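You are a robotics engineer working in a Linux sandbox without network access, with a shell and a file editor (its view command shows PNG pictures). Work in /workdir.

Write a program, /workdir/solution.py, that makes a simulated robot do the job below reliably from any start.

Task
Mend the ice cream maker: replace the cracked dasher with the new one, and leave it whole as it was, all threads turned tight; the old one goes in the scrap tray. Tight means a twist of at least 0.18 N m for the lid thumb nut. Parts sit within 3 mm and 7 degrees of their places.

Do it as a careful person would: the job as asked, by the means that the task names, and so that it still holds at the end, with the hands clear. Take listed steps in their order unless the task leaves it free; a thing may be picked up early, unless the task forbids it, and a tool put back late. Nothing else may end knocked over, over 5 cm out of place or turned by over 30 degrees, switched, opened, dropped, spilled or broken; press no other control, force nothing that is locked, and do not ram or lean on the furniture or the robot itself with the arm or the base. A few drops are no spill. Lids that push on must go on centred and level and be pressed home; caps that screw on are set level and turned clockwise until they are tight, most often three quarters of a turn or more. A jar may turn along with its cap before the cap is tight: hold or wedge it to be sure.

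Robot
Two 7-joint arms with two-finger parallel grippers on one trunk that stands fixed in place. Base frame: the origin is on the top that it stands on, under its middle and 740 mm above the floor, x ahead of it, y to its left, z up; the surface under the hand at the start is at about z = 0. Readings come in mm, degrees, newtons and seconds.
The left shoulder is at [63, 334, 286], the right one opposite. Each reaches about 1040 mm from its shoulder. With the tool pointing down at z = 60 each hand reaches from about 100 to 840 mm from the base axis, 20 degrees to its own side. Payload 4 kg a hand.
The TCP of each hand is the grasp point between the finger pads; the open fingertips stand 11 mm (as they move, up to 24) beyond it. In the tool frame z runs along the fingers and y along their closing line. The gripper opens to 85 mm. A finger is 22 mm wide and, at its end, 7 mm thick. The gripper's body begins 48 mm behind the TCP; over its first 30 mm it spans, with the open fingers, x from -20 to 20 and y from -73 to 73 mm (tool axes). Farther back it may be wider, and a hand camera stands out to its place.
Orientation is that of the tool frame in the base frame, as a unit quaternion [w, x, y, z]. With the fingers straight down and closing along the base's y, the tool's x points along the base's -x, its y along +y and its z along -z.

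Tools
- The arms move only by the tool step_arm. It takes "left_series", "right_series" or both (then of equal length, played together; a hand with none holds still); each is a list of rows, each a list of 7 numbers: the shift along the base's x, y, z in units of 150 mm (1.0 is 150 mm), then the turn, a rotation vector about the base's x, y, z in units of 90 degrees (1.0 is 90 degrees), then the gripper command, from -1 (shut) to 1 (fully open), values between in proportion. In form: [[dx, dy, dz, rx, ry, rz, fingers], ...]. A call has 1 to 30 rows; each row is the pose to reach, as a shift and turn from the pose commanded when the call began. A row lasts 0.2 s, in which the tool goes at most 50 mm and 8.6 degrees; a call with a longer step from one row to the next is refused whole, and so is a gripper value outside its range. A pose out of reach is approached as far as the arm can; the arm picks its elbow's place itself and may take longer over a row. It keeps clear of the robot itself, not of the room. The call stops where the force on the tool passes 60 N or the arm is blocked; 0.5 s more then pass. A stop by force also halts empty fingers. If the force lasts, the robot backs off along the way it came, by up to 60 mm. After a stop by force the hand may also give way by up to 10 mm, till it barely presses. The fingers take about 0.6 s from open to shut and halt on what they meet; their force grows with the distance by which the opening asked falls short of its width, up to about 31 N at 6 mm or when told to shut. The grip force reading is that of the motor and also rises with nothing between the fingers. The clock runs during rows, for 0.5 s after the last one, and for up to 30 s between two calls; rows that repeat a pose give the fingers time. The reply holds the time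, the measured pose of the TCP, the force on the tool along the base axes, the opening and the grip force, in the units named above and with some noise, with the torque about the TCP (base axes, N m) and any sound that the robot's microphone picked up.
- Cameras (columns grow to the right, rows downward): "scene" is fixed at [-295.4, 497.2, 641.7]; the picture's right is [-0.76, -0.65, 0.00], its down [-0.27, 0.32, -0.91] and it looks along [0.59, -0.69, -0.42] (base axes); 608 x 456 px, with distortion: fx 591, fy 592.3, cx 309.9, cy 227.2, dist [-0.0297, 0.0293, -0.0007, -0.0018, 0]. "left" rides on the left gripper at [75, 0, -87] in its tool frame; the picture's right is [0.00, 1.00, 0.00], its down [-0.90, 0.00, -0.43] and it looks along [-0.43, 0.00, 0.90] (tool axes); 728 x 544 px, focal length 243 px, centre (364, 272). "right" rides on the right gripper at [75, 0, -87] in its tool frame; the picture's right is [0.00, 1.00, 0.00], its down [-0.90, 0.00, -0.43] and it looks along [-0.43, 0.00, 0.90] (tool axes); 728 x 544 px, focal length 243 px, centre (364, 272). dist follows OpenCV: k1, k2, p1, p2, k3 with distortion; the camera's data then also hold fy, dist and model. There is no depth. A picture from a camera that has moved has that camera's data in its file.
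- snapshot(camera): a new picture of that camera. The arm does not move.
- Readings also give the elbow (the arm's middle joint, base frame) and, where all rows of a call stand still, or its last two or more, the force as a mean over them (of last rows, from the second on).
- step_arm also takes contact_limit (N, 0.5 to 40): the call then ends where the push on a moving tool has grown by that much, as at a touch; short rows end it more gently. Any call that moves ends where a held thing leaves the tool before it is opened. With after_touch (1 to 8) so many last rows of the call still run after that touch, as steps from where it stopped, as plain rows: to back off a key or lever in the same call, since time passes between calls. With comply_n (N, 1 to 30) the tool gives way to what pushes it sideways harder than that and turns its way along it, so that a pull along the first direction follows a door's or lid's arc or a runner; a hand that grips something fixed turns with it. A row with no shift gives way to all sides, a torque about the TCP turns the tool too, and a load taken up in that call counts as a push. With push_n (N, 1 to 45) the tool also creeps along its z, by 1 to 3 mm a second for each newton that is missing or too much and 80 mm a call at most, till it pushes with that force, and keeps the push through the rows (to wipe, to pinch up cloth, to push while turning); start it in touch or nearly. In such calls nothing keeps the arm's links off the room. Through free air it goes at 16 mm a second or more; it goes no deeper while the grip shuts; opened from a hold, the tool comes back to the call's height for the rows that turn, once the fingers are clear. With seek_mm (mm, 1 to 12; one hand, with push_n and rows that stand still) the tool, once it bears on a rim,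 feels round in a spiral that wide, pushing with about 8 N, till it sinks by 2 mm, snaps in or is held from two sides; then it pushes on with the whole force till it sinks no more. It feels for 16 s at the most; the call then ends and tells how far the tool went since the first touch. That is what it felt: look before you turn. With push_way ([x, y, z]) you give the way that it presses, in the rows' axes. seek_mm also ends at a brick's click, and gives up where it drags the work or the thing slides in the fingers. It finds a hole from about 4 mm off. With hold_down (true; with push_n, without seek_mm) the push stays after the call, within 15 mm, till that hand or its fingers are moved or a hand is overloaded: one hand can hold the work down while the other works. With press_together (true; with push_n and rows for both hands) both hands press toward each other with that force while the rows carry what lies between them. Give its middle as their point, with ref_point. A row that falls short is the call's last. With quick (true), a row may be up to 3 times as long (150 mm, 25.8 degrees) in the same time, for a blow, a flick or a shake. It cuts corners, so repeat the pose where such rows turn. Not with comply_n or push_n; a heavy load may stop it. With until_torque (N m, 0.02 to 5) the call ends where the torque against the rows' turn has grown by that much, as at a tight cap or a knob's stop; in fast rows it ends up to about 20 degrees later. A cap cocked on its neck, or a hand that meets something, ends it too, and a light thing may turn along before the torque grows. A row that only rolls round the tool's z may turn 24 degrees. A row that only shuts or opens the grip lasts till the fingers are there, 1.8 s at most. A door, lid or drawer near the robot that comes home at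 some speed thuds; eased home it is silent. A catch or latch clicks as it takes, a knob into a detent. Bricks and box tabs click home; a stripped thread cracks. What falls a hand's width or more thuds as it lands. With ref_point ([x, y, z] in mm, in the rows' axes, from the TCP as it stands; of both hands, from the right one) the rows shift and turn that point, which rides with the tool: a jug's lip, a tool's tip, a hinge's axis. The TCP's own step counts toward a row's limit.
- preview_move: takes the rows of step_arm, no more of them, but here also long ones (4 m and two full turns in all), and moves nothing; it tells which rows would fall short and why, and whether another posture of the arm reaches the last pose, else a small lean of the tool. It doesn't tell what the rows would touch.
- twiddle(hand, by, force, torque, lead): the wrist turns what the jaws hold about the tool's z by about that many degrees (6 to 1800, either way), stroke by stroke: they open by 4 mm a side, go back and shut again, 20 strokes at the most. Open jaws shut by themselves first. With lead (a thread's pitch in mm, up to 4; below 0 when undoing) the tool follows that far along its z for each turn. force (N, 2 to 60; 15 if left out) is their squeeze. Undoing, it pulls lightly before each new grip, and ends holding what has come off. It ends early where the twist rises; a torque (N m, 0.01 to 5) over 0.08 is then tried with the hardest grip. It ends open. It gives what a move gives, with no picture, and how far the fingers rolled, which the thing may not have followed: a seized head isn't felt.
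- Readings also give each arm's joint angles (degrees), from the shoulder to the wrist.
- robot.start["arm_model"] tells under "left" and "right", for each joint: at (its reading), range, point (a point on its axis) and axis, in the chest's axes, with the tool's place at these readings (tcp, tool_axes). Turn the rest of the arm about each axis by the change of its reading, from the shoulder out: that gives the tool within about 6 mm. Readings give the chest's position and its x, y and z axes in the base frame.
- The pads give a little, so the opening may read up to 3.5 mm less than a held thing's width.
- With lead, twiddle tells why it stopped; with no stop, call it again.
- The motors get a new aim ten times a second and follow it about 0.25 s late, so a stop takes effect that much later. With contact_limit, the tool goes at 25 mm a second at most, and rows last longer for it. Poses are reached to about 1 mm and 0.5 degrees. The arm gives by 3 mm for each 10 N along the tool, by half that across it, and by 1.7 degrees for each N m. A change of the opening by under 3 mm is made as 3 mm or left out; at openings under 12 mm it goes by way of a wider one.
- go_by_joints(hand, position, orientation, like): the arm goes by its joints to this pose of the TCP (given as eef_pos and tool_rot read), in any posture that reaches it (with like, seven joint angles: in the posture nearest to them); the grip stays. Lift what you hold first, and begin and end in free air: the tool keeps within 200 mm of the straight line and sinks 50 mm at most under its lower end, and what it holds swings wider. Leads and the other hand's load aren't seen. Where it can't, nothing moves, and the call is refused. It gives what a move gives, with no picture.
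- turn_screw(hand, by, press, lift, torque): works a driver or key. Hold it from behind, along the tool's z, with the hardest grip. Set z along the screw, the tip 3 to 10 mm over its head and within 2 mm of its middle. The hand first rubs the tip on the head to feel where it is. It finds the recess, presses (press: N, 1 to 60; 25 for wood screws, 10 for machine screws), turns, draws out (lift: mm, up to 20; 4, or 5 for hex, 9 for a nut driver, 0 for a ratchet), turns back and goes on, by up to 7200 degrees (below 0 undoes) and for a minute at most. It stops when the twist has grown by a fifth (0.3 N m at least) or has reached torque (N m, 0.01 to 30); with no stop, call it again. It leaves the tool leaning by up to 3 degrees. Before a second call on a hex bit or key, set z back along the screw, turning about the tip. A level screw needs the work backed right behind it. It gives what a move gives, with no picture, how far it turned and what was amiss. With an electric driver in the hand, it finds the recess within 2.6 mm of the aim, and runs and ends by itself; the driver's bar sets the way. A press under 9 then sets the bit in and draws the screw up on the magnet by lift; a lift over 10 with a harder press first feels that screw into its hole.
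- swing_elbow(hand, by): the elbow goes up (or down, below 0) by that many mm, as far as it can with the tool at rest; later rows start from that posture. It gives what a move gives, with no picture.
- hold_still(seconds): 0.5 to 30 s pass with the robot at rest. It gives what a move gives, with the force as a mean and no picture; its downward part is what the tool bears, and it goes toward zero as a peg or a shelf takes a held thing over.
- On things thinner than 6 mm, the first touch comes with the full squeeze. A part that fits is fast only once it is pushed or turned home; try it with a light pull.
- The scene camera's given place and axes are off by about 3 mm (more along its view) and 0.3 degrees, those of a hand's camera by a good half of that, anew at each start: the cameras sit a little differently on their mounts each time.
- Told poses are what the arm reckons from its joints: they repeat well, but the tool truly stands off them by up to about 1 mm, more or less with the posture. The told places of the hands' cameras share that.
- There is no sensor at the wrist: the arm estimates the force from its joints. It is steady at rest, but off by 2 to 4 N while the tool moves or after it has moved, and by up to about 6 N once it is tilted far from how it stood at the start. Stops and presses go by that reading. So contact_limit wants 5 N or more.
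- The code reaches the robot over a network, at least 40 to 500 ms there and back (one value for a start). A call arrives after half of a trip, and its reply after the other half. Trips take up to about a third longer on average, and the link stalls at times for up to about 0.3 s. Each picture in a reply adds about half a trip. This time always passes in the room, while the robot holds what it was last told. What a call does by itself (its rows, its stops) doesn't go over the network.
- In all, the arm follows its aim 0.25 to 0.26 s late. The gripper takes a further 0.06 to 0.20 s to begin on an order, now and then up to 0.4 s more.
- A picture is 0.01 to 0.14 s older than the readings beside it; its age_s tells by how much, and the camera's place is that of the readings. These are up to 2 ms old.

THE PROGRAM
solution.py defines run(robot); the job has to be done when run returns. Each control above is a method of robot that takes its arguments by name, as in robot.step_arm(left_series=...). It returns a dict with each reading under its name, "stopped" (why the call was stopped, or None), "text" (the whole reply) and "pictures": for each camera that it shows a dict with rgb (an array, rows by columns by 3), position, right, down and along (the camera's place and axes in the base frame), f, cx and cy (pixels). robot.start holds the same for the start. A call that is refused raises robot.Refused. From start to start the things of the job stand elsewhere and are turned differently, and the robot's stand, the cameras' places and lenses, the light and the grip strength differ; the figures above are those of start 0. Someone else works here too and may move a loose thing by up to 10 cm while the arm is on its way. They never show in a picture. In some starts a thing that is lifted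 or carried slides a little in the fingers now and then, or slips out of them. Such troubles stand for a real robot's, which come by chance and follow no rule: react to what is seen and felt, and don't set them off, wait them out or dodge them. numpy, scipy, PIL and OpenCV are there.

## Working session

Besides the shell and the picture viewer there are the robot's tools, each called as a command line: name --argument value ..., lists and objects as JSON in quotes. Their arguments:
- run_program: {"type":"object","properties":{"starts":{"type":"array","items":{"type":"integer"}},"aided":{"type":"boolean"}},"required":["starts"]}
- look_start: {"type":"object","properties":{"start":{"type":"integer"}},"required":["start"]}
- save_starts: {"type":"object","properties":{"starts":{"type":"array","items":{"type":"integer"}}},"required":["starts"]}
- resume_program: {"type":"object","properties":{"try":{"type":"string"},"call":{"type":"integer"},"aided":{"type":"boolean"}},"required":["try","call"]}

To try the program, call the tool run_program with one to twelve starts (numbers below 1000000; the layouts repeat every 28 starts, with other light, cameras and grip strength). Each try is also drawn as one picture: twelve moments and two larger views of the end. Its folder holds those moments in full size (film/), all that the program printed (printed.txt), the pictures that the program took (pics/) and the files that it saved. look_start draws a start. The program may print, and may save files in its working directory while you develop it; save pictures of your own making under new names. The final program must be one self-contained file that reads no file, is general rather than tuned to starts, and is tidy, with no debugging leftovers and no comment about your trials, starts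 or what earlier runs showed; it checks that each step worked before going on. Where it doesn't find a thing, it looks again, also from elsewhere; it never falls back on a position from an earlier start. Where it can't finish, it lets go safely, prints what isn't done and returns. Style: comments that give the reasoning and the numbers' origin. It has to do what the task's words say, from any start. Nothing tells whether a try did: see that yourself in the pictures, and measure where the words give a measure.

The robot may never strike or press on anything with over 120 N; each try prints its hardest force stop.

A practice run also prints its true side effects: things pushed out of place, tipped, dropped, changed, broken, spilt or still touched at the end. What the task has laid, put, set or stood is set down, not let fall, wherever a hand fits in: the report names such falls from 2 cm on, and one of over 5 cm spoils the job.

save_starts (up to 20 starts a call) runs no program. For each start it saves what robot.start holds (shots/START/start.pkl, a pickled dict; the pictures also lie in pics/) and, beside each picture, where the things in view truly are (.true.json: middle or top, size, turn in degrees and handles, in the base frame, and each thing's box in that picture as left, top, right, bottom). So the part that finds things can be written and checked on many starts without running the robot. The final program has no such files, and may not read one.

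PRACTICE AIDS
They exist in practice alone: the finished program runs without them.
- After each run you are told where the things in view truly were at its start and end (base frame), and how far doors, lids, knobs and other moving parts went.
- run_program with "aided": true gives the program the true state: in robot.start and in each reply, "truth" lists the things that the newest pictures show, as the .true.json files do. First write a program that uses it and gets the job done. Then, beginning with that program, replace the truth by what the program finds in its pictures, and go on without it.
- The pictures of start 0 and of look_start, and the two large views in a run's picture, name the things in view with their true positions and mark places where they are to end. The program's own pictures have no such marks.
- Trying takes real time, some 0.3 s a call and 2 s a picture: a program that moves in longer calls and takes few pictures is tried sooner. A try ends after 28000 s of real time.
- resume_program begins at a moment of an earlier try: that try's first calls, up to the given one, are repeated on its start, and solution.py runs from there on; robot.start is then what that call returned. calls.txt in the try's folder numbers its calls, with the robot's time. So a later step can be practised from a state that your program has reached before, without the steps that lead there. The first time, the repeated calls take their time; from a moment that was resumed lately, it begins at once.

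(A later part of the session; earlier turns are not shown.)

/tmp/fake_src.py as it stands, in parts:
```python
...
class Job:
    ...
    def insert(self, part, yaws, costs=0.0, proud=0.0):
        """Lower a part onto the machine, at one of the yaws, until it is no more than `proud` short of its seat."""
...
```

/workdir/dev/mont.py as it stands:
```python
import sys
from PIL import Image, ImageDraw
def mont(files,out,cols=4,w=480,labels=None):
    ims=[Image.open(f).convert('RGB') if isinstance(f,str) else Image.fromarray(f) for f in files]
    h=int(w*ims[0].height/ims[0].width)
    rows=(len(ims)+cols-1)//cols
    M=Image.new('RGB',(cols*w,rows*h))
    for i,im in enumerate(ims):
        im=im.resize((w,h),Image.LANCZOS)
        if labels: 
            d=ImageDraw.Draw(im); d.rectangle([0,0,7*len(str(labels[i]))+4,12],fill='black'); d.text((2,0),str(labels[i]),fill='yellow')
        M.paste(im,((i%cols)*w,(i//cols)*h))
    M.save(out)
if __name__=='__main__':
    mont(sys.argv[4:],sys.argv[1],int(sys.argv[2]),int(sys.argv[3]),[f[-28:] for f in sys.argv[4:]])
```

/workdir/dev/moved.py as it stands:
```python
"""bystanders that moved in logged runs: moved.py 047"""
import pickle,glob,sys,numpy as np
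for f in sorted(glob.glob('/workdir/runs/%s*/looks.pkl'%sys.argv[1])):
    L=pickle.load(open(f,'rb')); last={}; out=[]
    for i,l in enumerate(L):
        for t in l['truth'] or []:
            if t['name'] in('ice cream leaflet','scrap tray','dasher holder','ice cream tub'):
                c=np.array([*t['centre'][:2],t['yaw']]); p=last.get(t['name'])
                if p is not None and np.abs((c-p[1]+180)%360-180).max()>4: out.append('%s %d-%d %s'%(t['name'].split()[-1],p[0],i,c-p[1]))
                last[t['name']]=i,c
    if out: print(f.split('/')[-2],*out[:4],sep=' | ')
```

run_program --starts '[104,105,106,107,108,109,110,111,112,113,114,115]' --aided true

```text
start 104: the program ran to its end; ended at 1457 s after 647 calls; force stops 0; side effects: none; picture: runs/049_start104/film.png
truly, at the start (base frame, mm): ice cream tub middle [522.0, 12.0, 68.0], turned 146.0 degrees; new dasher middle [268.0, 167.0, 82.0], turned 154.0 degrees; ice cream lid middle [522.0, 12.0, 134.0], turned 146.0 degrees; ice cream crank middle [503.0, 25.0, 176.0], turned 146.0 degrees; lid thumb nut middle [594.0, -38.0, 132.0], turned 146.0 degrees; lid thumb nut middle [449.0, 61.0, 132.0], turned 146.0 degrees; cracked dasher middle [522.0, 12.0, 94.0], turned 146.0 degrees; scrap top [854.0, 38.0, 4.0], turned -172.0 degrees; ice cream leaflet middle [469.0, -239.0, 133.0], turned 178.0 degrees; dasher holder middle [268.0, 167.0, 11.0], turned 154.0 degrees
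truly, at the end (base frame, mm): ice cream tub middle [521.0, 12.0, 68.0], turned 146.0 degrees; new dasher middle [521.0, 11.0, 94.0], turned 146.0 degrees; ice cream lid middle [521.0, 12.0, 134.0], turned 146.0 degrees; ice cream crank middle [503.0, 24.0, 176.0], turned 146.0 degrees; lid thumb nut middle [593.0, -38.0, 131.0], turned -28.0 degrees; lid thumb nut middle [448.0, 61.0, 131.0], turned 147.0 degrees; cracked dasher middle [855.0, 37.0, 9.0], turned 97.0 degrees; scrap top [854.0, 38.0, 4.0], turned -172.0 degrees; ice cream leaflet middle [469.0, -239.0, 133.0], turned 178.0 degrees; dasher holder middle [268.0, 167.0, 11.0], turned 154.0 degrees; scrap tray middle [854.0, 38.0, 15.0], turned -172.0 degrees
Trying to screw the first thumb nut tight: the first thumb nut slipped out of the fingers.
Trying to screw the first thumb nut tight: the first thumb nut slipped out of the fingers.
Trying to screw the first thumb nut tight: the first thumb nut cannot be brought to its place as it is held.
Trying to screw the first thumb nut tight: the first thumb nut slipped out of the fingers.
Trying to screw the first thumb nut tight: the first thumb nut slipped out of the fingers.
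t 1457.0

start 105: the program ran to its end; ended at 907 s after 427 calls; force stops 0; side effects: none; picture: runs/049_start105/film.png
truly, at the start (base frame, mm): ice cream tub middle [529.0, 43.0, 68.0], turned 138.0 degrees; new dasher middle [256.0, 144.0, 82.0], turned -178.0 degrees; ice cream lid middle [529.0, 43.0, 134.0], turned 138.0 degrees; ice cream crank middle [512.0, 59.0, 176.0], turned 138.0 degrees; lid thumb nut middle [594.0, -15.0, 132.0], turned 138.0 degrees; lid thumb nut middle [463.0, 102.0, 132.0], turned 138.0 degrees; cracked dasher middle [529.0, 43.0, 94.0], turned 138.0 degrees; scrap top [827.0, -2.0, 4.0], turned 176.0 degrees; ice cream leaflet middle [489.0, -263.0, 133.0], turned -175.0 degrees; dasher holder middle [256.0, 144.0, 11.0], turned -178.0 degrees
truly, at the end (base frame, mm): ice cream tub middle [529.0, 44.0, 68.0], turned 137.0 degrees; new dasher middle [529.0, 43.0, 94.0], turned -43.0 degrees; ice cream lid middle [529.0, 43.0, 134.0], turned 137.0 degrees; ice cream crank middle [512.0, 58.0, 176.0], turned 137.0 degrees; lid thumb nut middle [593.0, -17.0, 131.0], turned -11.0 degrees; lid thumb nut middle [465.0, 104.0, 131.0], turned 93.0 degrees; cracked dasher middle [826.0, -2.0, 9.0], turned -94.0 degrees; scrap top [827.0, -2.0, 4.0], turned 176.0 degrees; ice cream leaflet middle [489.0, -263.0, 133.0], turned -175.0 degrees; dasher holder middle [256.0, 144.0, 11.0], turned -178.0 degrees; scrap tray middle [827.0, -2.0, 15.0], turned 176.0 degrees
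Trying to screw the second thumb nut tight: the fingers closed to 0 mm instead of on the second thumb nut.
t 906.9

start 106: the program ran to its end; ended at 963 s after 538 calls; force stops 0; side effects: none; picture: runs/049_start106/film.png
truly, at the start (base frame, mm): ice cream tub middle [193.0, -121.0, 68.0], turned -126.0 degrees; new dasher middle [205.0, -397.0, 82.0], turned -125.0 degrees; ice cream lid middle [193.0, -121.0, 134.0], turned -126.0 degrees; ice cream crank middle [180.0, -139.0, 176.0], turned -126.0 degrees; lid thumb nut middle [245.0, -50.0, 132.0], turned -126.0 degrees; lid thumb nut middle [141.0, -191.0, 132.0], turned -126.0 degrees; cracked dasher middle [193.0, -121.0, 94.0], turned -126.0 degrees; scrap top [338.0, 141.0, 4.0], turned -100.0 degrees; ice cream leaflet middle [476.0, -254.0, 133.0], turned -92.0 degrees; scrap tray middle [338.0, 141.0, 15.0], turned -100.0 degrees; dasher holder middle [205.0, -397.0, 11.0], turned -125.0 degrees
truly, at the end (base frame, mm): ice cream tub middle [192.0, -122.0, 68.0], turned -126.0 degrees; new dasher middle [193.0, -122.0, 94.0], turned 54.0 degrees; ice cream lid middle [192.0, -123.0, 134.0], turned -126.0 degrees; ice cream crank middle [180.0, -140.0, 176.0], turned -126.0 degrees; lid thumb nut middle [244.0, -51.0, 131.0], turned -147.0 degrees; lid thumb nut middle [141.0, -193.0, 131.0], turned -100.0 degrees; cracked dasher middle [339.0, 149.0, 9.0], turned -9.0 degrees; scrap top [338.0, 141.0, 4.0], turned -100.0 degrees; ice cream leaflet middle [476.0, -254.0, 133.0], turned -92.0 degrees; dasher holder middle [205.0, -397.0, 11.0], turned -125.0 degrees; scrap tray middle [338.0, 141.0, 15.0], turned -100.0 degrees
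t 962.6

start 107: the program ran to its end; ended at 1059 s after 469 calls; force stops 0; side effects: none; picture: runs/049_start107/film.png
truly, at the start (base frame, mm): ice cream tub middle [212.0, -60.0, 68.0], turned -140.0 degrees; new dasher middle [313.0, -368.0, 82.0], turned -93.0 degrees; ice cream lid middle [212.0, -60.0, 134.0], turned -140.0 degrees; ice cream crank middle [195.0, -74.0, 176.0], turned -140.0 degrees; lid thumb nut middle [279.0, -3.0, 132.0], turned -140.0 degrees; lid thumb nut middle [145.0, -116.0, 132.0], turned -140.0 degrees; cracked dasher middle [212.0, -60.0, 94.0], turned -140.0 degrees; scrap top [445.0, 254.0, 4.0], turned -82.0 degrees; scrap tray middle [445.0, 254.0, 15.0], turned -82.0 degrees; ice cream leaflet middle [511.0, -179.0, 133.0], turned -96.0 degrees
truly, at the end (base frame, mm): ice cream tub middle [212.0, -60.0, 68.0], turned -140.0 degrees; new dasher middle [213.0, -60.0, 94.0], turned 39.0 degrees; ice cream lid middle [212.0, -60.0, 134.0], turned -140.0 degrees; ice cream crank middle [195.0, -74.0, 176.0], turned -141.0 degrees; lid thumb nut middle [280.0, -4.0, 131.0], turned -161.0 degrees; lid thumb nut middle [144.0, -116.0, 131.0], turned 153.0 degrees; cracked dasher middle [445.0, 254.0, 9.0], turned 8.0 degrees; scrap top [445.0, 254.0, 4.0], turned -82.0 degrees; ice cream leaflet middle [511.0, -179.0, 133.0], turned -96.0 degrees; dasher holder middle [313.0, -368.0, 11.0], turned -93.0 degrees
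Trying to put on the lid: the lid slipped out of the fingers.
Trying to put on the lid: the lid slipped out of the fingers.
Trying to put on the crank: the crank slipped out of the fingers.
t 1058.4

start 108: the program ran to its end; ended at 1063 s after 523 calls; force stops 0; side effects: none; picture: runs/049_start108/film.png
truly, at the start (base frame, mm): ice cream tub middle [230.0, -176.0, 68.0], turned -136.0 degrees; new dasher middle [321.0, -424.0, 82.0], turned -116.0 degrees; ice cream lid middle [230.0, -176.0, 134.0], turned -136.0 degrees; ice cream crank middle [214.0, -192.0, 176.0], turned -136.0 degrees; lid thumb nut middle [293.0, -115.0, 132.0], turned -136.0 degrees; lid thumb nut middle [167.0, -237.0, 132.0], turned -136.0 degrees; cracked dasher middle [230.0, -176.0, 94.0], turned -136.0 degrees; scrap top [304.0, 129.0, 4.0], turned -126.0 degrees; ice cream leaflet middle [550.0, -192.0, 133.0], turned -91.0 degrees; dasher holder middle [321.0, -424.0, 11.0], turned -116.0 degrees; scrap tray middle [304.0, 129.0, 15.0], turned -126.0 degrees
truly, at the end (base frame, mm): ice cream tub middle [230.0, -177.0, 68.0], turned -136.0 degrees; new dasher middle [230.0, -177.0, 94.0], turned -136.0 degrees; ice cream lid middle [230.0, -178.0, 134.0], turned -136.0 degrees; ice cream crank middle [214.0, -193.0, 176.0], turned -136.0 degrees; lid thumb nut middle [294.0, -116.0, 131.0], turned 153.0 degrees; lid thumb nut middle [167.0, -238.0, 131.0], turned -106.0 degrees; cracked dasher middle [303.0, 129.0, 9.0], turned -36.0 degrees; ice cream leaflet middle [550.0, -192.0, 133.0], turned -91.0 degrees; dasher holder middle [321.0, -424.0, 11.0], turned -116.0 degrees; scrap tray middle [304.0, 129.0, 15.0], turned -126.0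 degrees
Trying to put in the new dasher: the new dasher is not where it was.
t 1062.4

start 109: the program ran to its end; ended at 932 s after 450 calls; force stops 0; side effects: none; picture: runs/049_start109/film.png
truly, at the start (base frame, mm): ice cream tub middle [228.0, -197.0, 68.0], turned -15.0 degrees; new dasher middle [211.0, -415.0, 82.0], turned -76.0 degrees; ice cream lid middle [228.0, -197.0, 134.0], turned -15.0 degrees; ice cream crank middle [250.0, -203.0, 176.0], turned -15.0 degrees; lid thumb nut middle [143.0, -173.0, 132.0], turned -15.0 degrees; lid thumb nut middle [313.0, -220.0, 132.0], turned -15.0 degrees; cracked dasher middle [228.0, -197.0, 94.0], turned -15.0 degrees; scrap top [241.0, 42.0, 4.0], turned -101.0 degrees; ice cream leaflet middle [482.0, -200.0, 133.0], turned -86.0 degrees; dasher holder middle [211.0, -415.0, 11.0], turned -76.0 degrees
truly, at the end (base frame, mm): ice cream tub middle [228.0, -201.0, 68.0], turned -17.0 degrees; new dasher middle [228.0, -201.0, 94.0], turned -17.0 degrees; ice cream lid middle [226.0, -202.0, 134.0], turned -17.0 degrees; ice cream crank middle [249.0, -208.0, 176.0], turned -17.0 degrees; lid thumb nut middle [143.0, -176.0, 131.0], turned -36.0 degrees; lid thumb nut middle [312.0, -226.0, 131.0], turned -104.0 degrees; cracked dasher middle [230.0, 50.0, 9.0], turned -161.0 degrees; scrap top [241.0, 42.0, 4.0], turned -101.0 degrees; ice cream leaflet middle [482.0, -200.0, 133.0], turned -86.0 degrees; dasher holder middle [211.0, -415.0, 11.0], turned -76.0 degrees; scrap tray middle [241.0, 42.0, 15.0], turned -101.0 degrees
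t 931.4

start 110: the program ran to its end; ended at 839 s after 408 calls; force stops 0; side effects: none; picture: runs/049_start110/film.png
truly, at the start (base frame, mm): ice cream tub middle [288.0, -82.0, 68.0], turned -149.0 degrees; new dasher middle [189.0, -380.0, 82.0], turned -127.0 degrees; ice cream lid middle [288.0, -82.0, 134.0], turned -149.0 degrees; ice cream crank middle [269.0, -94.0, 176.0], turned -149.0 degrees; lid thumb nut middle [364.0, -37.0, 132.0], turned -149.0 degrees; lid thumb nut middle [213.0, -128.0, 132.0], turned -149.0 degrees; cracked dasher middle [288.0, -82.0, 94.0], turned -149.0 degrees; scrap top [321.0, 256.0, 4.0], turned -90.0 degrees; ice cream leaflet middle [538.0, 6.0, 133.0], turned -91.0 degrees; scrap tray middle [321.0, 256.0, 15.0], turned -90.0 degrees
truly, at the end (base frame, mm): ice cream tub middle [288.0, -83.0, 68.0], turned -149.0 degrees; new dasher middle [289.0, -83.0, 94.0], turned 31.0 degrees; ice cream lid middle [289.0, -83.0, 134.0], turned -149.0 degrees; ice cream crank middle [270.0, -96.0, 176.0], turned -149.0 degrees; lid thumb nut middle [364.0, -38.0, 131.0], turned 168.0 degrees; lid thumb nut middle [213.0, -128.0, 131.0], turned 166.0 degrees; cracked dasher middle [322.0, 255.0, 9.0], turned -180.0 degrees; scrap top [321.0, 256.0, 4.0], turned -90.0 degrees; ice cream leaflet middle [538.0, 6.0, 133.0], turned -91.0 degrees; dasher holder middle [189.0, -380.0, 11.0], turned -127.0 degrees; scrap tray middle [321.0, 256.0, 15.0], turned -90.0 degrees
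Trying to put on the lid: the lid is not where it was.
t 839.0

start 111: the program ran to its end; ended at 874 s after 392 calls; force stops 0; side effects: none; picture: runs/049_start111/film.png
truly, at the start (base frame, mm): ice cream tub middle [317.0, -217.0, 68.0], turned -37.0 degrees; new dasher middle [243.0, -457.0, 82.0], turned -113.0 degrees; ice cream lid middle [317.0, -217.0, 134.0], turned -37.0 degrees; ice cream crank middle [335.0, -231.0, 176.0], turned -37.0 degrees; lid thumb nut middle [247.0, -164.0, 132.0], turned -37.0 degrees; lid thumb nut middle [387.0, -271.0, 132.0], turned -37.0 degrees; cracked dasher middle [317.0, -217.0, 94.0], turned -37.0 degrees; scrap top [458.0, 149.0, 4.0], turned -73.0 degrees; ice cream leaflet middle [590.0, -226.0, 133.0], turned -98.0 degrees; dasher holder middle [243.0, -457.0, 11.0], turned -113.0 degrees; scrap tray middle [458.0, 149.0, 15.0], turned -73.0 degrees
truly, at the end (base frame, mm): ice cream tub middle [317.0, -218.0, 68.0], turned -38.0 degrees; new dasher middle [317.0, -218.0, 94.0], turned -38.0 degrees; ice cream lid middle [317.0, -219.0, 134.0], turned -38.0 degrees; ice cream crank middle [335.0, -233.0, 176.0], turned -38.0 degrees; lid thumb nut middle [248.0, -163.0, 131.0], turned -64.0 degrees; lid thumb nut middle [386.0, -272.0, 131.0], turned -105.0 degrees; cracked dasher middle [459.0, 148.0, 9.0], turned 18.0 degrees; scrap top [458.0, 149.0, 4.0], turned -73.0 degrees; ice cream leaflet middle [590.0, -226.0, 133.0], turned -98.0 degrees; dasher holder middle [243.0, -457.0, 11.0], turned -113.0 degrees
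t 874.2

start 112: the program ran to its end; ended at 757 s after 396 calls; force stops 0; side effects: none; picture: runs/049_start112/film.png
truly, at the start (base frame, mm): ice cream tub middle [248.0, -164.0, 68.0], turned -35.0 degrees; new dasher middle [214.0, -418.0, 82.0], turned -71.0 degrees; ice cream lid middle [248.0, -164.0, 134.0], turned -35.0 degrees; ice cream crank middle [267.0, -177.0, 176.0], turned -35.0 degrees; lid thumb nut middle [176.0, -114.0, 132.0], turned -35.0 degrees; lid thumb nut middle [321.0, -214.0, 132.0], turned -35.0 degrees; cracked dasher middle [248.0, -164.0, 94.0], turned -35.0 degrees; scrap top [379.0, 134.0, 4.0], turned -61.0 degrees; ice cream leaflet middle [588.0, -223.0, 133.0], turned -96.0 degrees; dasher holder middle [214.0, -418.0, 11.0], turned -71.0 degrees; scrap tray middle [379.0, 134.0, 15.0], turned -61.0 degrees
truly, at the end (base frame, mm): ice cream tub middle [248.0, -165.0, 68.0], turned -35.0 degrees; new dasher middle [248.0, -165.0, 94.0], turned -35.0 degrees; ice cream lid middle [247.0, -164.0, 134.0], turned -35.0 degrees; ice cream crank middle [267.0, -178.0, 176.0], turned -35.0 degrees; lid thumb nut middle [176.0, -114.0, 131.0], turned -74.0 degrees; lid thumb nut middle [320.0, -216.0, 131.0], turned -97.0 degrees; cracked dasher middle [380.0, 133.0, 9.0], turned 29.0 degrees; scrap top [379.0, 134.0, 4.0], turned -61.0 degrees; dasher holder middle [213.0, -418.0, 11.0], turned -71.0 degrees; ice cream leaflet middle [588.0, -223.0, 133.0], turned -96.0 degrees; scrap tray middle [379.0, 134.0, 15.0], turned -61.0 degrees
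t 756.5

start 113: the program ran to its end; ended at 743 s after 386 calls; force stops 0; side effects: none; picture: runs/049_start113/film.png
truly, at the start (base frame, mm): ice cream tub middle [292.0, -105.0, 68.0], turned -21.0 degrees; new dasher middle [306.0, -304.0, 82.0], turned -76.0 degrees; ice cream lid middle [292.0, -105.0, 134.0], turned -21.0 degrees; ice cream crank middle [313.0, -113.0, 176.0], turned -21.0 degrees; lid thumb nut middle [210.0, -73.0, 132.0], turned -21.0 degrees; lid thumb nut middle [374.0, -136.0, 132.0], turned -21.0 degrees; cracked dasher middle [292.0, -105.0, 94.0], turned -21.0 degrees; scrap top [550.0, 187.0, 4.0], turned -52.0 degrees; ice cream leaflet middle [572.0, -176.0, 133.0], turned -99.0 degrees; dasher holder middle [306.0, -304.0, 11.0], turned -76.0 degrees; scrap tray middle [550.0, 187.0, 15.0], turned -52.0 degrees
truly, at the end (base frame, mm): ice cream tub middle [292.0, -105.0, 68.0], turned -21.0 degrees; ice cream lid middle [292.0, -106.0, 134.0], turned -21.0 degrees; ice cream crank middle [314.0, -114.0, 176.0], turned -22.0 degrees; lid thumb nut middle [210.0, -73.0, 131.0], turned -44.0 degrees; lid thumb nut middle [374.0, -137.0, 131.0], turned -84.0 degrees; cracked dasher middle [550.0, 188.0, 9.0], turned -141.0 degrees; scrap top [550.0, 187.0, 4.0], turned -52.0 degrees; dasher holder middle [306.0, -304.0, 11.0], turned -76.0 degrees; ice cream leaflet middle [572.0, -176.0, 133.0], turned -99.0 degrees
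Trying to put on the crank: the crank is not where it was.
t 743.1

start 114: the program ran to its end; ended at 822 s after 457 calls; force stops 0; side effects: none; picture: runs/049_start114/film.png
truly, at the start (base frame, mm): ice cream tub middle [221.0, -120.0, 68.0], turned -142.0 degrees; new dasher middle [245.0, -358.0, 82.0], turned -86.0 degrees; ice cream lid middle [221.0, -120.0, 134.0], turned -142.0 degrees; ice cream crank middle [203.0, -133.0, 176.0], turned -142.0 degrees; lid thumb nut middle [291.0, -66.0, 132.0], turned -142.0 degrees; lid thumb nut middle [152.0, -173.0, 132.0], turned -142.0 degrees; cracked dasher middle [221.0, -120.0, 94.0], turned -142.0 degrees; scrap top [337.0, 133.0, 4.0], turned -113.0 degrees; ice cream leaflet middle [579.0, -226.0, 133.0], turned -80.0 degrees; scrap tray middle [337.0, 133.0, 15.0], turned -113.0 degrees; dasher holder middle [245.0, -358.0, 11.0], turned -86.0 degrees
truly, at the end (base frame, mm): ice cream tub middle [221.0, -121.0, 68.0], turned -144.0 degrees; new dasher middle [221.0, -121.0, 94.0], turned 36.0 degrees; ice cream lid middle [220.0, -122.0, 134.0], turned -144.0 degrees; ice cream crank middle [203.0, -134.0, 176.0], turned -144.0 degrees; lid thumb nut middle [293.0, -70.0, 131.0], turned -175.0 degrees; lid thumb nut middle [150.0, -173.0, 131.0], turned -114.0 degrees; cracked dasher middle [337.0, 134.0, 9.0], turned 157.0 degrees; scrap top [337.0, 133.0, 4.0], turned -113.0 degrees; dasher holder middle [245.0, -358.0, 11.0], turned -86.0 degrees; scrap tray middle [337.0, 133.0, 15.0], turned -113.0 degrees; ice cream leaflet middle [579.0, -226.0, 133.0], turned -80.0 degrees
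Trying to put in the new dasher: the new dasher has moved.
t 821.5

start 115: the program ran to its end; ended at 863 s after 412 calls; force stops 0; side effects: none; picture: runs/049_start115/film.png
truly, at the start (base frame, mm): ice cream tub middle [330.0, -184.0, 68.0], turned -105.0 degrees; new dasher middle [193.0, -469.0, 82.0], turned -104.0 degrees; ice cream lid middle [330.0, -184.0, 134.0], turned -105.0 degrees; ice cream crank middle [324.0, -206.0, 176.0], turned -105.0 degrees; lid thumb nut middle [353.0, -99.0, 132.0], turned -105.0 degrees; lid thumb nut middle [307.0, -269.0, 132.0], turned -105.0 degrees; cracked dasher middle [330.0, -184.0, 94.0], turned -105.0 degrees; scrap top [319.0, 99.0, 4.0], turned -99.0 degrees; ice cream leaflet middle [623.0, -120.0, 133.0], turned -92.0 degrees; scrap tray middle [319.0, 99.0, 15.0], turned -99.0 degrees; dasher holder middle [193.0, -469.0, 11.0], turned -104.0 degrees
truly, at the end (base frame, mm): ice cream tub middle [330.0, -183.0, 68.0], turned -106.0 degrees; new dasher middle [330.0, -183.0, 94.0], turned -106.0 degrees; ice cream lid middle [329.0, -183.0, 134.0], turned -105.0 degrees; ice cream crank middle [323.0, -204.0, 176.0], turned -106.0 degrees; lid thumb nut middle [353.0, -99.0, 131.0], turned 171.0 degrees; lid thumb nut middle [306.0, -268.0, 131.0], turned -166.0 degrees; cracked dasher middle [319.0, 99.0, 9.0], turned -9.0 degrees; scrap top [319.0, 99.0, 4.0], turned -99.0 degrees; ice cream leaflet middle [623.0, -120.0, 133.0], turned -92.0 degrees; scrap tray middle [319.0, 99.0, 15.0], turned -99.0 degrees; dasher holder middle [193.0, -469.0, 11.0], turned -104.0 degrees
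t 863.0
```

```bash
cd /workdir; python3 dev/moved.py 049; bash dev/brief.sh 049 | grep -v "find dasher holder\|rolled \[\] set()" | sed 's/thumb //g; s/   */ /g' | cut -c1-150
```

```text
## 049_start104 ['cpu 146.325411178']
 001 find scrap tray 0.02
 001 find scrap tray 0.02
 screw the first nut tight call 192 the first nut slipped out of the fingers
 027 find first nut 0.90 [564.1 196. 20. ]
 030 find first nut 0.74 [561.7 196.8 20. ]
 032 follow first nut True 0.65 moved [-0.1 -0.1 -0.1] [-0.3 0.3 0. ] true-est [-2.1 0.1 2.1] yaw -45/-140.6 tilt 90/90.3
 screw the first nut tight call 192 the first nut slipped out of the fingers
 036 find first nut 0.83 [581.7 197.1 14. ] true-est [ 1.1 -1.3 0. ] yaw 34/99.5 tilt 90/90.0
 039 find first nut 0.77 [583.3 197.2 14. ] true-est [-0.3 -1.3 0. ] yaw 34/98.3 tilt 90/90.0
 041 follow first nut True 0.70 moved [-7.3 -7.1 -4.8] [ 1.3 -3. -1.1] true-est [7.8 7.2 4.8] yaw 93/44.0 tilt 178/176.6
 042 follow first nut True 0.79 moved [ 6. 6.1 -0.3] [ 0. -0. -2.7]
 screw the first nut tight call 192 the first nut cannot be brought to its place as it is held
 045 follow first nut True 0.71 moved [ 0. -0. 0.1] [0. 0. 0.] true-est [-0.7 -0. 3. ] yaw -174/135.1 tilt 170/179.9
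 048 find first nut 0.83 [371.6 268.7 20. ] true-est [-0.6 0.3 1. ] yaw -176/135.0 tilt 180/180.0
 051 find first nut 0.87 [370.5 269.2 20. ] true-est [ 0.5 -0.2 1. ] yaw -176/135.0 tilt 180/180.0
 053 follow first nut True 0.65 moved [-0.1 -0.1 -0.1] [-0.2 0.2 -0. ] true-est [-0.8 -0.4 -0.2] yaw -45/-57.1 tilt 90/90.1
 054 follow first nut True 0.75 moved [-5.4 5.3 0.2] [0. 0. 1.8] true-est [-1.5 0.4 -0.2] yaw -45/46.8 tilt 90/90.0
 screw the first nut tight call 192 the first nut slipped out of the fingers
 057 find first nut 0.90 [613.2 212. 20. ] true-est [ 0.8 -2. 1. ] yaw -52/94.2 tilt 180/180.0
 060 find first nut 0.79 [613.4 210.9 20. ] true-est [ 0.6 -0.9 1. ] yaw -52/-57.6 tilt 180/180.0
 062 follow first nut True 0.71 moved [-0.1 -0.1 0.1] [-0. 0. -0.] true-est [ 0.6 0.2 -0. ] yaw 136/-118.7 tilt 90/89.7
 064 follow first nut True 0.68 moved [ 2. -0.2 0. ] [ 0. 0. -0.] true-est [-1.5 0.6 -0. ] yaw 135/-134.7 tilt 90/90.0
 screw the first nut tight call 192 the first nut slipped out of the fingers
 066 find first nut 0.87 [384.4 75.4 6.9] true-est [-1. 0.6 -1.3] yaw 160/-165.2 tilt 50/50.0
 069 find first nut 0.78 [384.4 76.3 6.9] true-est [-1.2 0.2 -1.3] yaw 160/-161.2 tilt 50/50.0
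 screw the second nut tight call 518 nudges 4
 rolled [] {'heard: thud stopped (left hand): the held thing left the tool; the commanded pose is now the measured one', 'heard: thud stopped (right h
## 049_start105 ['cpu 65.886738485']
 001 find scrap tray 0.13
 001 find scrap tray 0.14
 010 follow second nut True 0.69 moved [ 0. -0. -0.] [0.2 0.2 0. ] true-est [ 0.2 -0.5 1. ] yaw 138/138.1 tilt 0/0.3
 put on the lid call 170 nudges 1
 screw the first nut tight call 193 nudges 1
 screw the second nut tight call 298 the fingers closed to 0 mm instead of on the second nut
 038 find second nut 0.88 [479.9 185.4 6.9] true-est [ 0.6 2.9 -2.3] yaw 146/-86.6 tilt 0/50.0
 041 find second nut 0.86 [478.8 195.7 -0. ] true-est [1.2 0.3 1. ] yaw 146/-157.9 tilt 0/0.0
## 049_start106 ['cpu 60.768508872']
 screw the first nut tight call 209 nudges 16
 screw the second nut tight call 402 nudges 4
## 049_start107 ['cpu 92.92211052']
 put on the lid call 170 the lid slipped out of the fingers
 022 find lid 0.81 [342.9 480.1 0. ] true-est [-0.9 -0.1 -0. ] yaw 0/-0.3 tilt 0/0.0
 025 find lid 0.78 [340.9 479.6 0. ] true-est [ 1.1 0.4 -0. ] yaw 0/-0.2 tilt 0/0.0
 put on the lid call 170 the lid slipped out of the fingers
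 028 find lid 0.85 [341.3 479.9 -0. ] true-est [0.7 0.1 0. ] yaw -1/-0.5 tilt 0/0.0
 031 find lid 0.77 [341.3 479.6 -0. ] true-est [0.7 0.4 0. ] yaw -1/-0.6 tilt 0/0.0
 put on the crank call 401 the crank slipped out of the fingers
 055 find crank 0.89 [249.5 131.2 15.7] true-est [-0.2 -0.5 0.3] yaw -123/-123.7 tilt 90/90.0
 058 find crank 0.87 [249.5 130.7 15.7] true-est [-0.2 0. 0.3] yaw -123/-123.7 tilt 90/90.0
## 049_start108 ['cpu 72.875245924']
 019 follow new dasher False 0.44 moved [0. 0. 0.] [0. 0. 0.] true-est [-7.7 8.3 -0.7] yaw -136/-135.9 tilt 9/0.0
 put in the new dasher call 160 the new dasher is not where it was
 021 find new dasher 0.82 [ 229.6 -177.5 19.8] true-est [ 0.8 0.4 -1.6] yaw -136/-135.7 tilt 9/9.3
 024 find new dasher 0.84 [ 230.1 -178.5 19.4] true-est [ 0.4 0.7 -1.1] yaw -136/44.0 tilt 9/9.7
 screw the first nut tight call 234 nudges 14
 055 follow second nut True 0.71 moved [-0. -0.2 -0. ] [-0.1 0. 0. ] true-est [ 0.7 -0.3 0.3] yaw -164/-135.4 tilt 1/0.2
## 049_start109 ['cpu 58.080736713']
 021 follow tub True 0.90 moved [-2.5 -0. -0. ] [ 0. 0. -0.1] true-est [3.1 0.9 0.6] yaw -15/-15.3 tilt 0/0.0
 screw the second nut tight call 323 nudges 3
## 049_start110 ['cpu 66.30663506500001']
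 020 follow lid False 0.06 moved [0. 0. 0.] [0. 0. 0.] true-est [-17.2 -61.1 -0. ] yaw 90/90.2 tilt 0/0.0
 put on the lid call 177 the lid is not where it was
 022 find lid 0.85 [ 471.8 -453. 0. ] true-est [1.2 2. 0. ] yaw 90/90.2 tilt 0/0.0
 025 find lid 0.78 [ 472.2 -451.1 1.4] true-est [ 0.8 0.1 -1.4] yaw 90/90.2 tilt 0/0.1
## 049_start111 ['cpu 53.790589535']
## 049_start112 ['cpu 54.260650088000006']
 screw the first nut tight call 185 nudges 1
## 049_start113 ['cpu 66.92924167']
 041 follow crank False 0.00 moved [0. 0. 0.] [0. 0. 0.] true-est [ 77.8 -66.7 -1.5] yaw -38/-45.0 tilt 18/0.0
 put on the crank call 352 the crank is not where it was
 043 find crank 0.84 [411.5 -6.4 5.4] true-est [0.4 0.6 1.1] yaw -38/-37.9 tilt 18/18.0
 046 find crank 0.86 [411.5 -6.1 5.4] true-est [0.4 0.2 1.1] yaw -38/-37.7 tilt 18/18.0
## 049_start114 ['cpu 55.254724065']
 put in the new dasher call 149 the new dasher has moved
## 049_start115 ['cpu 54.338076268']
```

```bash
cd /workdir; grep -n "==== screw the second" -A28 runs/049_start105/log.txt | sed 's/thumb //g; s/   */ /g; s/ q \[[^]]*\]//' | cut -c1-190; echo; grep -n "==== screw the first" -A26 runs/049_start106/log.txt | sed 's/thumb //g; s/   */ /g; s/ q \[[^]]*\]//' | cut -c1-190
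```

```text
381:==== screw the second nut tight call 298
382-299 649.6 l travel<go<approach [461.5 101.2 248.7] [-0.1 0. 45.2] f [-0.6 -0.7 -0.5] tz 0.09 gap 52.1
383-300 655.3 l swing<travel<go [429.9 208.5 122.7] [ 0.1 0. 164.9] f [-0.2 -0.2 0.1] tz 0.15 gap 52.1
384-301 656.6 l swing<travel<go [430.5 210.4 82.8] [ 0.1 0. 164.9] f [-2. 1.1 0.1] tz 0.09 gap 52.1
385-302 658.0 l jaws<jaws<approach [430.6 209.9 84. ] [ 0.1 0. 164.9] f [-2. 1.1 -0.5] tz 0.06 gap 85.1
386-303 LOOK look036.png left look<inspect<approach
387- follow second nut True 0.86 moved [-0.1 -0.2 0. ] [0. 0. 0.] true-est [0.6 0.2 1. ] yaw 147/135.0 tilt 0/0.0
388-304 660.2 l move<approach<pick [430.2 209.6 73.3] [ 0.1 0. 164.9] f [-2.4 -0.3 0.2] tz -0.04 gap 52.1
389-305 663.0 l feel<approach<pick [430.6 209.9 28.3] [ 0.1 0. 164.9] f [-1.5 0.3 -0.4] tz 0.21 gap 52.1
390-306 664.8 l jaws<jaws<grip [430.5 209.9 28.5] [ 0.1 0. 164.9] f [-1.3 0.4 -0.3] tz 0.22 gap 0.0
391-307 666.5 l jaws<jaws<grip [430.5 209.9 28.5] [ 0.1 0. 164.9] f [-1.1 0.1 -0.3] tz 0.2 gap 52.8
392-!!!! TROUBLE the fingers closed to 0 mm instead of on the second nut
393-308 672.9 l feel<back_off<attempt [429.9 210. 169. ] [ 0.1 0.1 164.8] f [-0.3 1. -0.2] tz 0.09 gap 52.8
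394-309 675.5 l swing<travel<go [429.6 320.3 330. ] [ 0. 0.2 180. ] f [-0.4 -0.8 -1.6] tz 0.03 gap 52.8
395-310 677.0 l jaws<jaws<look_at [429.8 320. 329.8] [ -0.1 0.1 180. ] f [-0.5 -0.5 -1.5] tz 0.06 gap 85.1
396-311 LOOK look037.png left look<look_at<search
397-312 680.1 l swing<travel<go [352.2 131.6 330.2] [ 0.2 0.2 135. ] f [-0.1 0.7 -0.2] tz 0.1 gap 85.1
398-313 LOOK look038.png left look<look_at<search
399- find second nut 0.88 [479.9 185.4 6.9] true-est [ 0.6 2.9 -2.3] yaw 146/-86.6 tilt 0/50.0
400-314 686.8 l swing<travel<go [479.6 303.5 119.7] [ 0. 0. -179.9] f [-1.1 0.3 0.9] tz 0.18 gap 85.1
401-315 LOOK look039.png left look<look_at<search
402-316 689.6 l swing<travel<go [369.2 192.7 120.6] [ 0.1 0. 135.1] f [-0.6 0.4 -0.7] tz 0.22 gap 85.1
403-317 LOOK look040.png left look<look_at<search
404-318 694.2 l swing<travel<go [589.1 193.3 120.1] [ 0.2 0.1 90.1] f [-1.7 1. -0.1] tz 0.01 gap 85.1
405-319 LOOK look041.png left look<look_at<search
406- find second nut 0.86 [478.8 195.7 -0. ] true-est [1.2 0.3 1. ] yaw 146/-157.9 tilt 0/0.0
407-320 710.1 l swing<travel<go [479. 194.1 163.5] [ 0.2 -0.2 -98.2] f [-0.4 0.7 -0.4] tz 0.07 gap 85.1
408-321 711.7 l swing<travel<go [478.5 195.5 83.3] [ 0.2 0. -97.7] f [0.7 0.2 0.6] tz 0.12 gap 85.1
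409-322 LOOK look042.png left look<inspect<approach

260:==== screw the first nut tight call 209
261-210 471.5 r swing<travel<go [ 239.8 -455.9 399.8] [ -0.1 0.2 144.8] f [ 0.1 -1.3 -0.3] tz -0.05 gap 34.3
262-211 472.6 l travel<go<approach [ 192.6 -122. 246.1] [ -0.1 0.1 143.9] f [-1.6 0.3 -0.8] tz -0.06 gap 60.4
263-212 474.9 l swing<travel<go [ 279.8 -271.8 83.6] [ -0.1 0.2 135.3] f [-1.3 0.6 0.1] tz 0.02 gap 60.4
264-213 476.3 l jaws<jaws<approach [ 279.4 -270.9 83.6] [ -0.1 0.2 134.8] f [-1.1 -0.1 0.6] tz 0.06 gap 85.2
265-214 LOOK look023.png left look<inspect<approach
266- follow first nut True 0.86 moved [ 0.5 -0. -0. ] [ 0. 0. -0.] true-est [-1.1 0. 1. ] yaw -127/135.0 tilt 0/0.0
267-215 478.3 l move<approach<pick [ 279.9 -270.8 73.3] [ -0.1 0.2 134.8] f [0.1 0.3 0.8] tz 0.04 gap 52.4
268-216 480.9 l feel<approach<pick [ 279.8 -271.1 28.6] [ -0. 0.1 134.8] f [-1.2 1.4 0.6] tz 0.16 gap 52.4
269-217 482.4 l jaws<jaws<grip [ 279.8 -271.1 28.9] [ -0.1 0.2 134.8] f [-1.1 1. 0.6] tz 0.15 gap 27.5
270-218 483.9 l feel<pick<take [ 280.1 -271.5 44.8] [ -0.1 0.2 134.8] f [-0.9 1.2 -2.5] tz -0.04 gap 27.5
271-219 485.0 l pick<take<insert [ 279.9 -270.8 88. ] [ -0. 0.1 134.8] f [-0.9 0.5 -0.2] tz 0.12 gap 27.5
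272-220 488.0 r swing<travel<go [ 89.2 -668.5 399.9] [-0.1 -0.2 94.9] f [ 1. -0.4 -0.4] tz -0.02 gap 34.3
273-221 489.1 l travel<go<bring [ 280. -270.7 128.6] [ -0.1 0.2 134.8] f [-1.9 -0.8 -2.1] tz -0.08 gap 27.5
274-222 493.5 l swing<travel<go [ 141.2 -193.5 204.3] [ -0.1 -0.1 -166.3] f [-0.1 -1.3 -1.7] tz 0.11 gap 27.5
275-223 LOOK look024.png left look<bring<insert
276- follow first nut True 0.81 moved [ 0.4 0.1 -0.3] [ 0.1 -0.3 -0. ] true-est [-1.5 -0.6 0.5] yaw -68/-166.3 tilt 0/0.3
277- follow tub True 0.89 moved [ 0.8 -0.4 -0. ] [0. 0. 0.2] true-est [-0.6 1.9 0.5] yaw -126/-126.1 tilt 0/0.0
278-224 495.2 l move<insert<screw_on [ 141.6 -194.4 204.8] [ 0. -0.6 -166. ] f [-1.8 -0.8 -1.3] tz 0.17 gap 27.5
279-225 496.0 l move<insert<screw_on [ 141.1 -194.5 169.2] [ 0.1 -0.4 -166.1] f [-1.7 0.4 -0.4] tz 0.11 gap 27.5
280-226 497.9 l feel<insert<screw_on [ 141.4 -194.1 163.5] [ -0. -0.3 -166.1] f [-1.4 0.7 0.7] tz 0.21 gap 27.5 TOUCH
281-227 499.2 l feel<insert<screw_on [ 141.4 -194.1 163.4] [ -0. -0.3 -166.1] f [-1.1 1.1 0.3] tz 0.17 gap 27.5 TOUCH
282-228 500.1 l insert<screw_on<step2 [ 141.4 -194.2 167.7] [ -0. -0.3 -166.1] f [-1.7 -0.7 -1.9] tz -0.05 gap 27.5
283-229 LOOK look025.png left look<insert<screw_on
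284- follow first nut True 0.82 moved [-0.1 -0. 0. ] [ 0. -0.2 -0. ] true-est [-0.4 0.2 0.1] yaw -68/-166.1 tilt 0/0.2
285-230 501.4 l move<insert<screw_on [ 141.4 -194.2 168.5] [ -0. -0.3 -166.1] f [-0.7 0.5 -1.2] tz -0.11 gap 27.5
286-231 503.2 l feel<insert<screw_on [ 141.2 -194.4 163.4] [ -0. -0.3 -166.1] f [-0.5 0. 0.5] tz 0.08 gap 27.5 TOUCH
```

```bash
cd /workdir; grep -n "TROUBLE the first thumb nut slipped" -B7 runs/049_start104/log.txt | sed 's/thumb //g; s/   */ /g; s/ f \[[^]]*\] tz [-0-9.]*//' | cut -c1-150; R=runs/049_start104;  python3 - <<'P'
import sys; sys.path.insert(0,'/workdir/dev')
from mont import mont
import cv2
I=(31,32,40,41,53,55,62,64)
mont([cv2.imread('/workdir/runs/049_start104/look%03d.png'%i)[230:400,264:464,::-1].copy() for i in I],'/workdir/dev/m1.png',4,280,I)
P
```

```text
250-197 476.2 r move<approach<pick [490.7 178.3 73.5] [ -0.1 -0.1 -104.8] gap 52.1 q [49 62 -1 48 1 71 25]
251-198 478.9 r feel<approach<pick [490.9 178.5 28. ] [ -0.1 -0.1 -104.8] gap 52.1 q [49 65 -1 50 1 66 25]
252-199 480.5 r jaws<jaws<grip [491. 178.7 28.5] [ 0. -0.2 -104.8] gap 27.2 q [49 65 -1 50 1 66 25]
253-200 481.9 r feel<pick<take [490.6 178. 43.5] [ 0. -0.2 -104.8] gap 27.2 q [49 64 -1 49 1 67 25]
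254-201 483.1 r pick<take<insert [490.5 178.2 88.1] [ -0.1 -0.1 -104.8] gap 27.2 q [49 61 -1 47 1 73 25]
255-202 484.3 r travel<go<bring [490.9 178.1 129.1] [ -0.1 0.1 -104.8] gap 27.2 q [49 59 -1 44 1 78 25]
256-203 486.6 r swing<travel<go [486. 151.7 152.4] [ 0. 0.3 -122.8] gap 0.0 q [49 53 1 51 -1 76 9] stopped (right hand): the held thing left the tool;
257:!!!! TROUBLE the first nut slipped out of the fingers
--
306-246 593.9 l move<approach<pick [479.7 227.5 71.4] [ 0.2 -40. -135.1] gap 52.1 q [ -5 54 -1 81 -25 78 -28]
307-247 596.7 l feel<approach<pick [479.6 227.8 26.1] [ 0.2 -40. -135.1] gap 52.1 q [ -5 59 -1 81 -25 74 -26]
308-248 598.3 l jaws<jaws<grip [479.7 227.8 26.4] [ 0.2 -40. -135.1] gap 28.0 q [ -5 59 -1 81 -25 74 -26]
309-249 600.0 l feel<pick<lay_aside [479.6 227.6 42. ] [ 0.2 -40. -135.1] gap 28.0 q [ -5 57 -1 82 -25 75 -27]
310-250 601.2 l pick<lay_aside<take [479.4 227.6 85.5] [ 0.1 -39.9 -135.1] gap 28.0 q [ -5 53 -1 81 -25 79 -29]
311-251 604.7 l swing<swing<travel [575.5 226.6 86.8] [ 17.4 4.3 -156.3] gap 28.0 q [ 2 37 -2 102 -24 31 -6]
312-252 606.6 l swing<swing<travel [602.2 238.5 116.2] [ 14.1 19.1 -162.2] gap 0.0 q [ 10 32 5 108 -26 19 2] stopped (left hand): the held thing left 
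313:!!!! TROUBLE the first nut slipped out of the fingers
--
431-354 879.8 l move<approach<pick [413.4 236.8 71.6] [ 0.1 -40. -133.5] gap 52.4 q [ -6 48 0 97 -27 70 -23]
432-355 882.6 l feel<approach<pick [413. 237.2 26.6] [ 0.2 -40.1 -133.4] gap 52.4 q [ -6 53 0 97 -28 65 -20]
433-356 884.3 l jaws<jaws<grip [413. 237.2 26.6] [ 0.2 -40.1 -133.4] gap 27.2 q [ -6 53 0 97 -28 65 -20]
434-357 885.9 l feel<pick<lay_aside [413. 237.2 41.7] [ 0.2 -39.9 -133.5] gap 27.2 q [ -6 52 0 97 -27 66 -21]
435-358 887.1 l pick<lay_aside<take [412.7 237.1 86.8] [ 0.1 -39.9 -133.4] gap 27.2 q [ -6 46 0 97 -26 71 -24]
436-359 890.4 l swing<swing<travel [587.7 232.4 84.4] [ 20.2 5.4 -157.6] gap 27.2 q [ 1 38 -1 102 -33 30 5]
437-360 892.9 l swing<swing<travel [699.8 258.8 181.3] [ 5.4 41.6 -175.1] gap 0.0 q [ 13 32 8 105 -34 1 22] heard: thud stopped (left hand): the held 
438:!!!! TROUBLE the first nut slipped out of the fingers
--
483-399 994.5 r move<approach<pick [411.6 214.6 69.8] [ -0. 49.9 -134.6] gap 52.4 q [ 63 48 -1 112 -27 -32 12]
484-400 997.3 r feel<approach<pick [411.4 214.8 25.1] [ -0.2 50. -134.6] gap 52.4 q [ 62 55 -2 111 -25 -38 10]
485-401 998.9 r jaws<jaws<grip [411.3 214.6 24.6] [ -0.2 50. -134.6] gap 27.2 q [ 62 55 -2 111 -25 -38 10]
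486-402 1000.3 r feel<pick<lay_aside [411.6 214.6 39.8] [ -0.1 49.9 -134.8] gap 27.2 q [ 62 53 -2 112 -25 -36 10]
487-403 1001.4 r pick<lay_aside<take [411.1 215.4 84.8] [ -0.2 50. -134.6] gap 27.2 q [ 64 46 0 112 -28 -30 13]
488-404 1003.9 r travel<go<bring [412. 215. 213.6] [ -0.2 50. -134.6] gap 27.2 q [ 76 31 18 109 -41 -8 24]
489-405 1005.8 r swing<swing<travel [373.7 218.8 168.6] [ -5.8 40. -134.6] gap 0.0 q [ 72 33 13 107 -40 2 23] heard: thud stopped (right hand): the he
490:!!!! TROUBLE the first nut slipped out of the fingers
```

View /workdir/dev/m1.png

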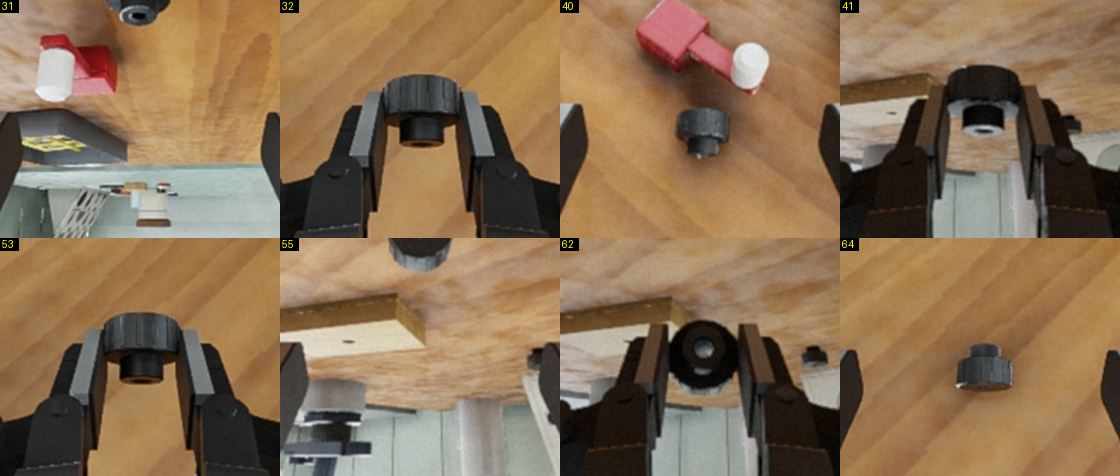

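```bash
cd /workdir; python3 - <<'P'
import pickle,glob,numpy as np
for f in sorted(glob.glob('/workdir/runs/04[789]*/looks.pkl')+glob.glob('/workdir/runs/03[37]*/looks.pkl')):
    L=pickle.load(open(f,'rb')); out=[]; last=None
    for i,l in enumerate(L):
        T={t['name']:t for t in l['truth'] or []}
        if 'new dasher' in T and 'ice cream tub' in T and np.hypot(*(np.array(T['new dasher']['centre'])-T['ice cream tub']['centre'])[:2])<12 and T['new dasher']['centre'][2]<100:
            d=(T['new dasher']['yaw']-T['ice cream tub']['yaw']+90)%180-90
            if last is None or abs(d-last)>1: out.append('%d:%s:%d'%(i,l['step'].split()[-1],d)); last=d
    loc=L[-1]['state']['new dasher'][1]; e=(np.degrees(np.arctan2(loc[1,0],loc[0,0]))+90)%180-90
    if out and (abs(d)>1 or abs(e)>2): print(f.split('/')[-2],*out,'end',d,'est %.1f'%e)
P
grep -n "==== put on the crank" -A40 runs/048_start97/log.txt | sed 's/thumb //g; s/   */ /g; s/ q \[[^]]*\]//' | cut -c1-170 | tail -22
```

```text
047_start95 41:dasher:-1 end -2.0 est -2.1
048_start97 19:dasher:4 end 5.0 est 4.4
486- follow crank True 0.89 moved [ 0.2 -0.1 0. ] [ 0. 0. -0.] true-est [-0.3 0.4 1.5] yaw -135/-134.9 tilt 0/0.0
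487-382 817.6 r move<approach<pick [ 401. -148.9 72. ] [ -0. -0.1 -134.9] f [-1.6 -1.1 1.5] tz 0.01 gap 56.0
488-383 820.1 r feel<approach<pick [ 401. -149.3 26.7] [ -0. -0.1 -134.9] f [-0.7 0. 0.2] tz 0.04 gap 56.0
489-384 821.7 r jaws<jaws<grip [ 401.2 -149.2 27. ] [ 0. 0. -134.9] f [-0.8 0.1 0.3] tz 0.05 gap 32.0
490-385 823.0 r feel<pick<take [ 401. -149.4 42.1] [ 0. 0. -134.9] f [-0.8 0.6 0.4] tz -0.13 gap 32.0
491-386 824.1 r pick<take<insert [ 400.9 -149.3 87.5] [ 0. 0. -134.9] f [-2.3 -0.8 -1.4] tz -0.09 gap 32.0
492-387 827.3 r swing<travel<go [ 222.4 -147.6 280.3] [ 0.1 -0.1 -71.9] f [-0.2 -0.9 -1.2] tz -0.14 gap 32.0
493-388 828.6 r swing<travel<go [ 223.6 -148.7 239.9] [ 0.1 -0.1 -71.9] f [-0.6 -1.1 0. ] tz -0.03 gap 32.0
494-389 LOOK look048.png right look<bring<insert
495- follow crank True 0.88 moved [-0. 0.1 -0.1] [ 0. 0. -0.1] true-est [-0.5 -0.1 1.7] yaw -72/-71.9 tilt 0/0.1
496- follow tub True 0.87 moved [-0.8 -0.2 0. ] [ 0. 0. -0.1] true-est [0.1 0.1 0.3] yaw -77/-76.4 tilt 0/0.0
497-390 830.8 r move<insert<fit [ 222.9 -149.4 240.1] [ 0.2 -0. -72. ] f [-1. -0.2 0.4] tz 0.04 gap 32.0
498-391 831.7 r move<insert<fit [ 223.3 -149. 202.3] [ 0. 0. -71.9] f [-2.4 -1.5 -0.2] tz -0.14 gap 32.0
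499-392 835.2 r feel<insert<fit [ 223.2 -148.9 180.2] [ 0.2 -0. -71.9] f [-0.6 0.2 1. ] tz 0.06 gap 32.0 TOUCH
500-393 836.9 r fit<crown<step2 [ 223.6 -148.4 180.3] [ 0. 0. -71.9] f [-2.6 -1.4 0.6] tz 0.04 gap 32.0 TOUCH
501-394 838.4 r jaws<jaws<release [ 222.8 -149.1 180.2] [ 0. 0. -71.9] f [-1.3 -0.9 -0.6] tz 0.05 gap 56.4
502-395 840.0 r release<fit<crown [ 222.5 -149. 240. ] [ 0.2 -0. -72. ] f [-0.1 0.2 -0.4] tz -0.04 gap 56.4
503-396 LOOK look049.png right look<inspect<fit
504- follow tub True 0.85 moved [ 0. 0.3 -0. ] [ 0. 0. -0.2] true-est [ 0. -0.2 0.3] yaw -77/-76.6 tilt 0/0.0
505- follow crank True 0.95 moved [-0.1 0.1 -0. ] [-0.3 -0.4 0.3] true-est [ 0.3 -0.1 1.1] yaw -72/-71.9 tilt 1/0.5
506-397 843.1 r feel<back_off<run [ 222.8 -149.2 270. ] [ 0.2 -0. -72. ] f [ 0.2 -0.4 -1. ] tz -0.02 gap 56.4
507-cpu 77.490629931
```

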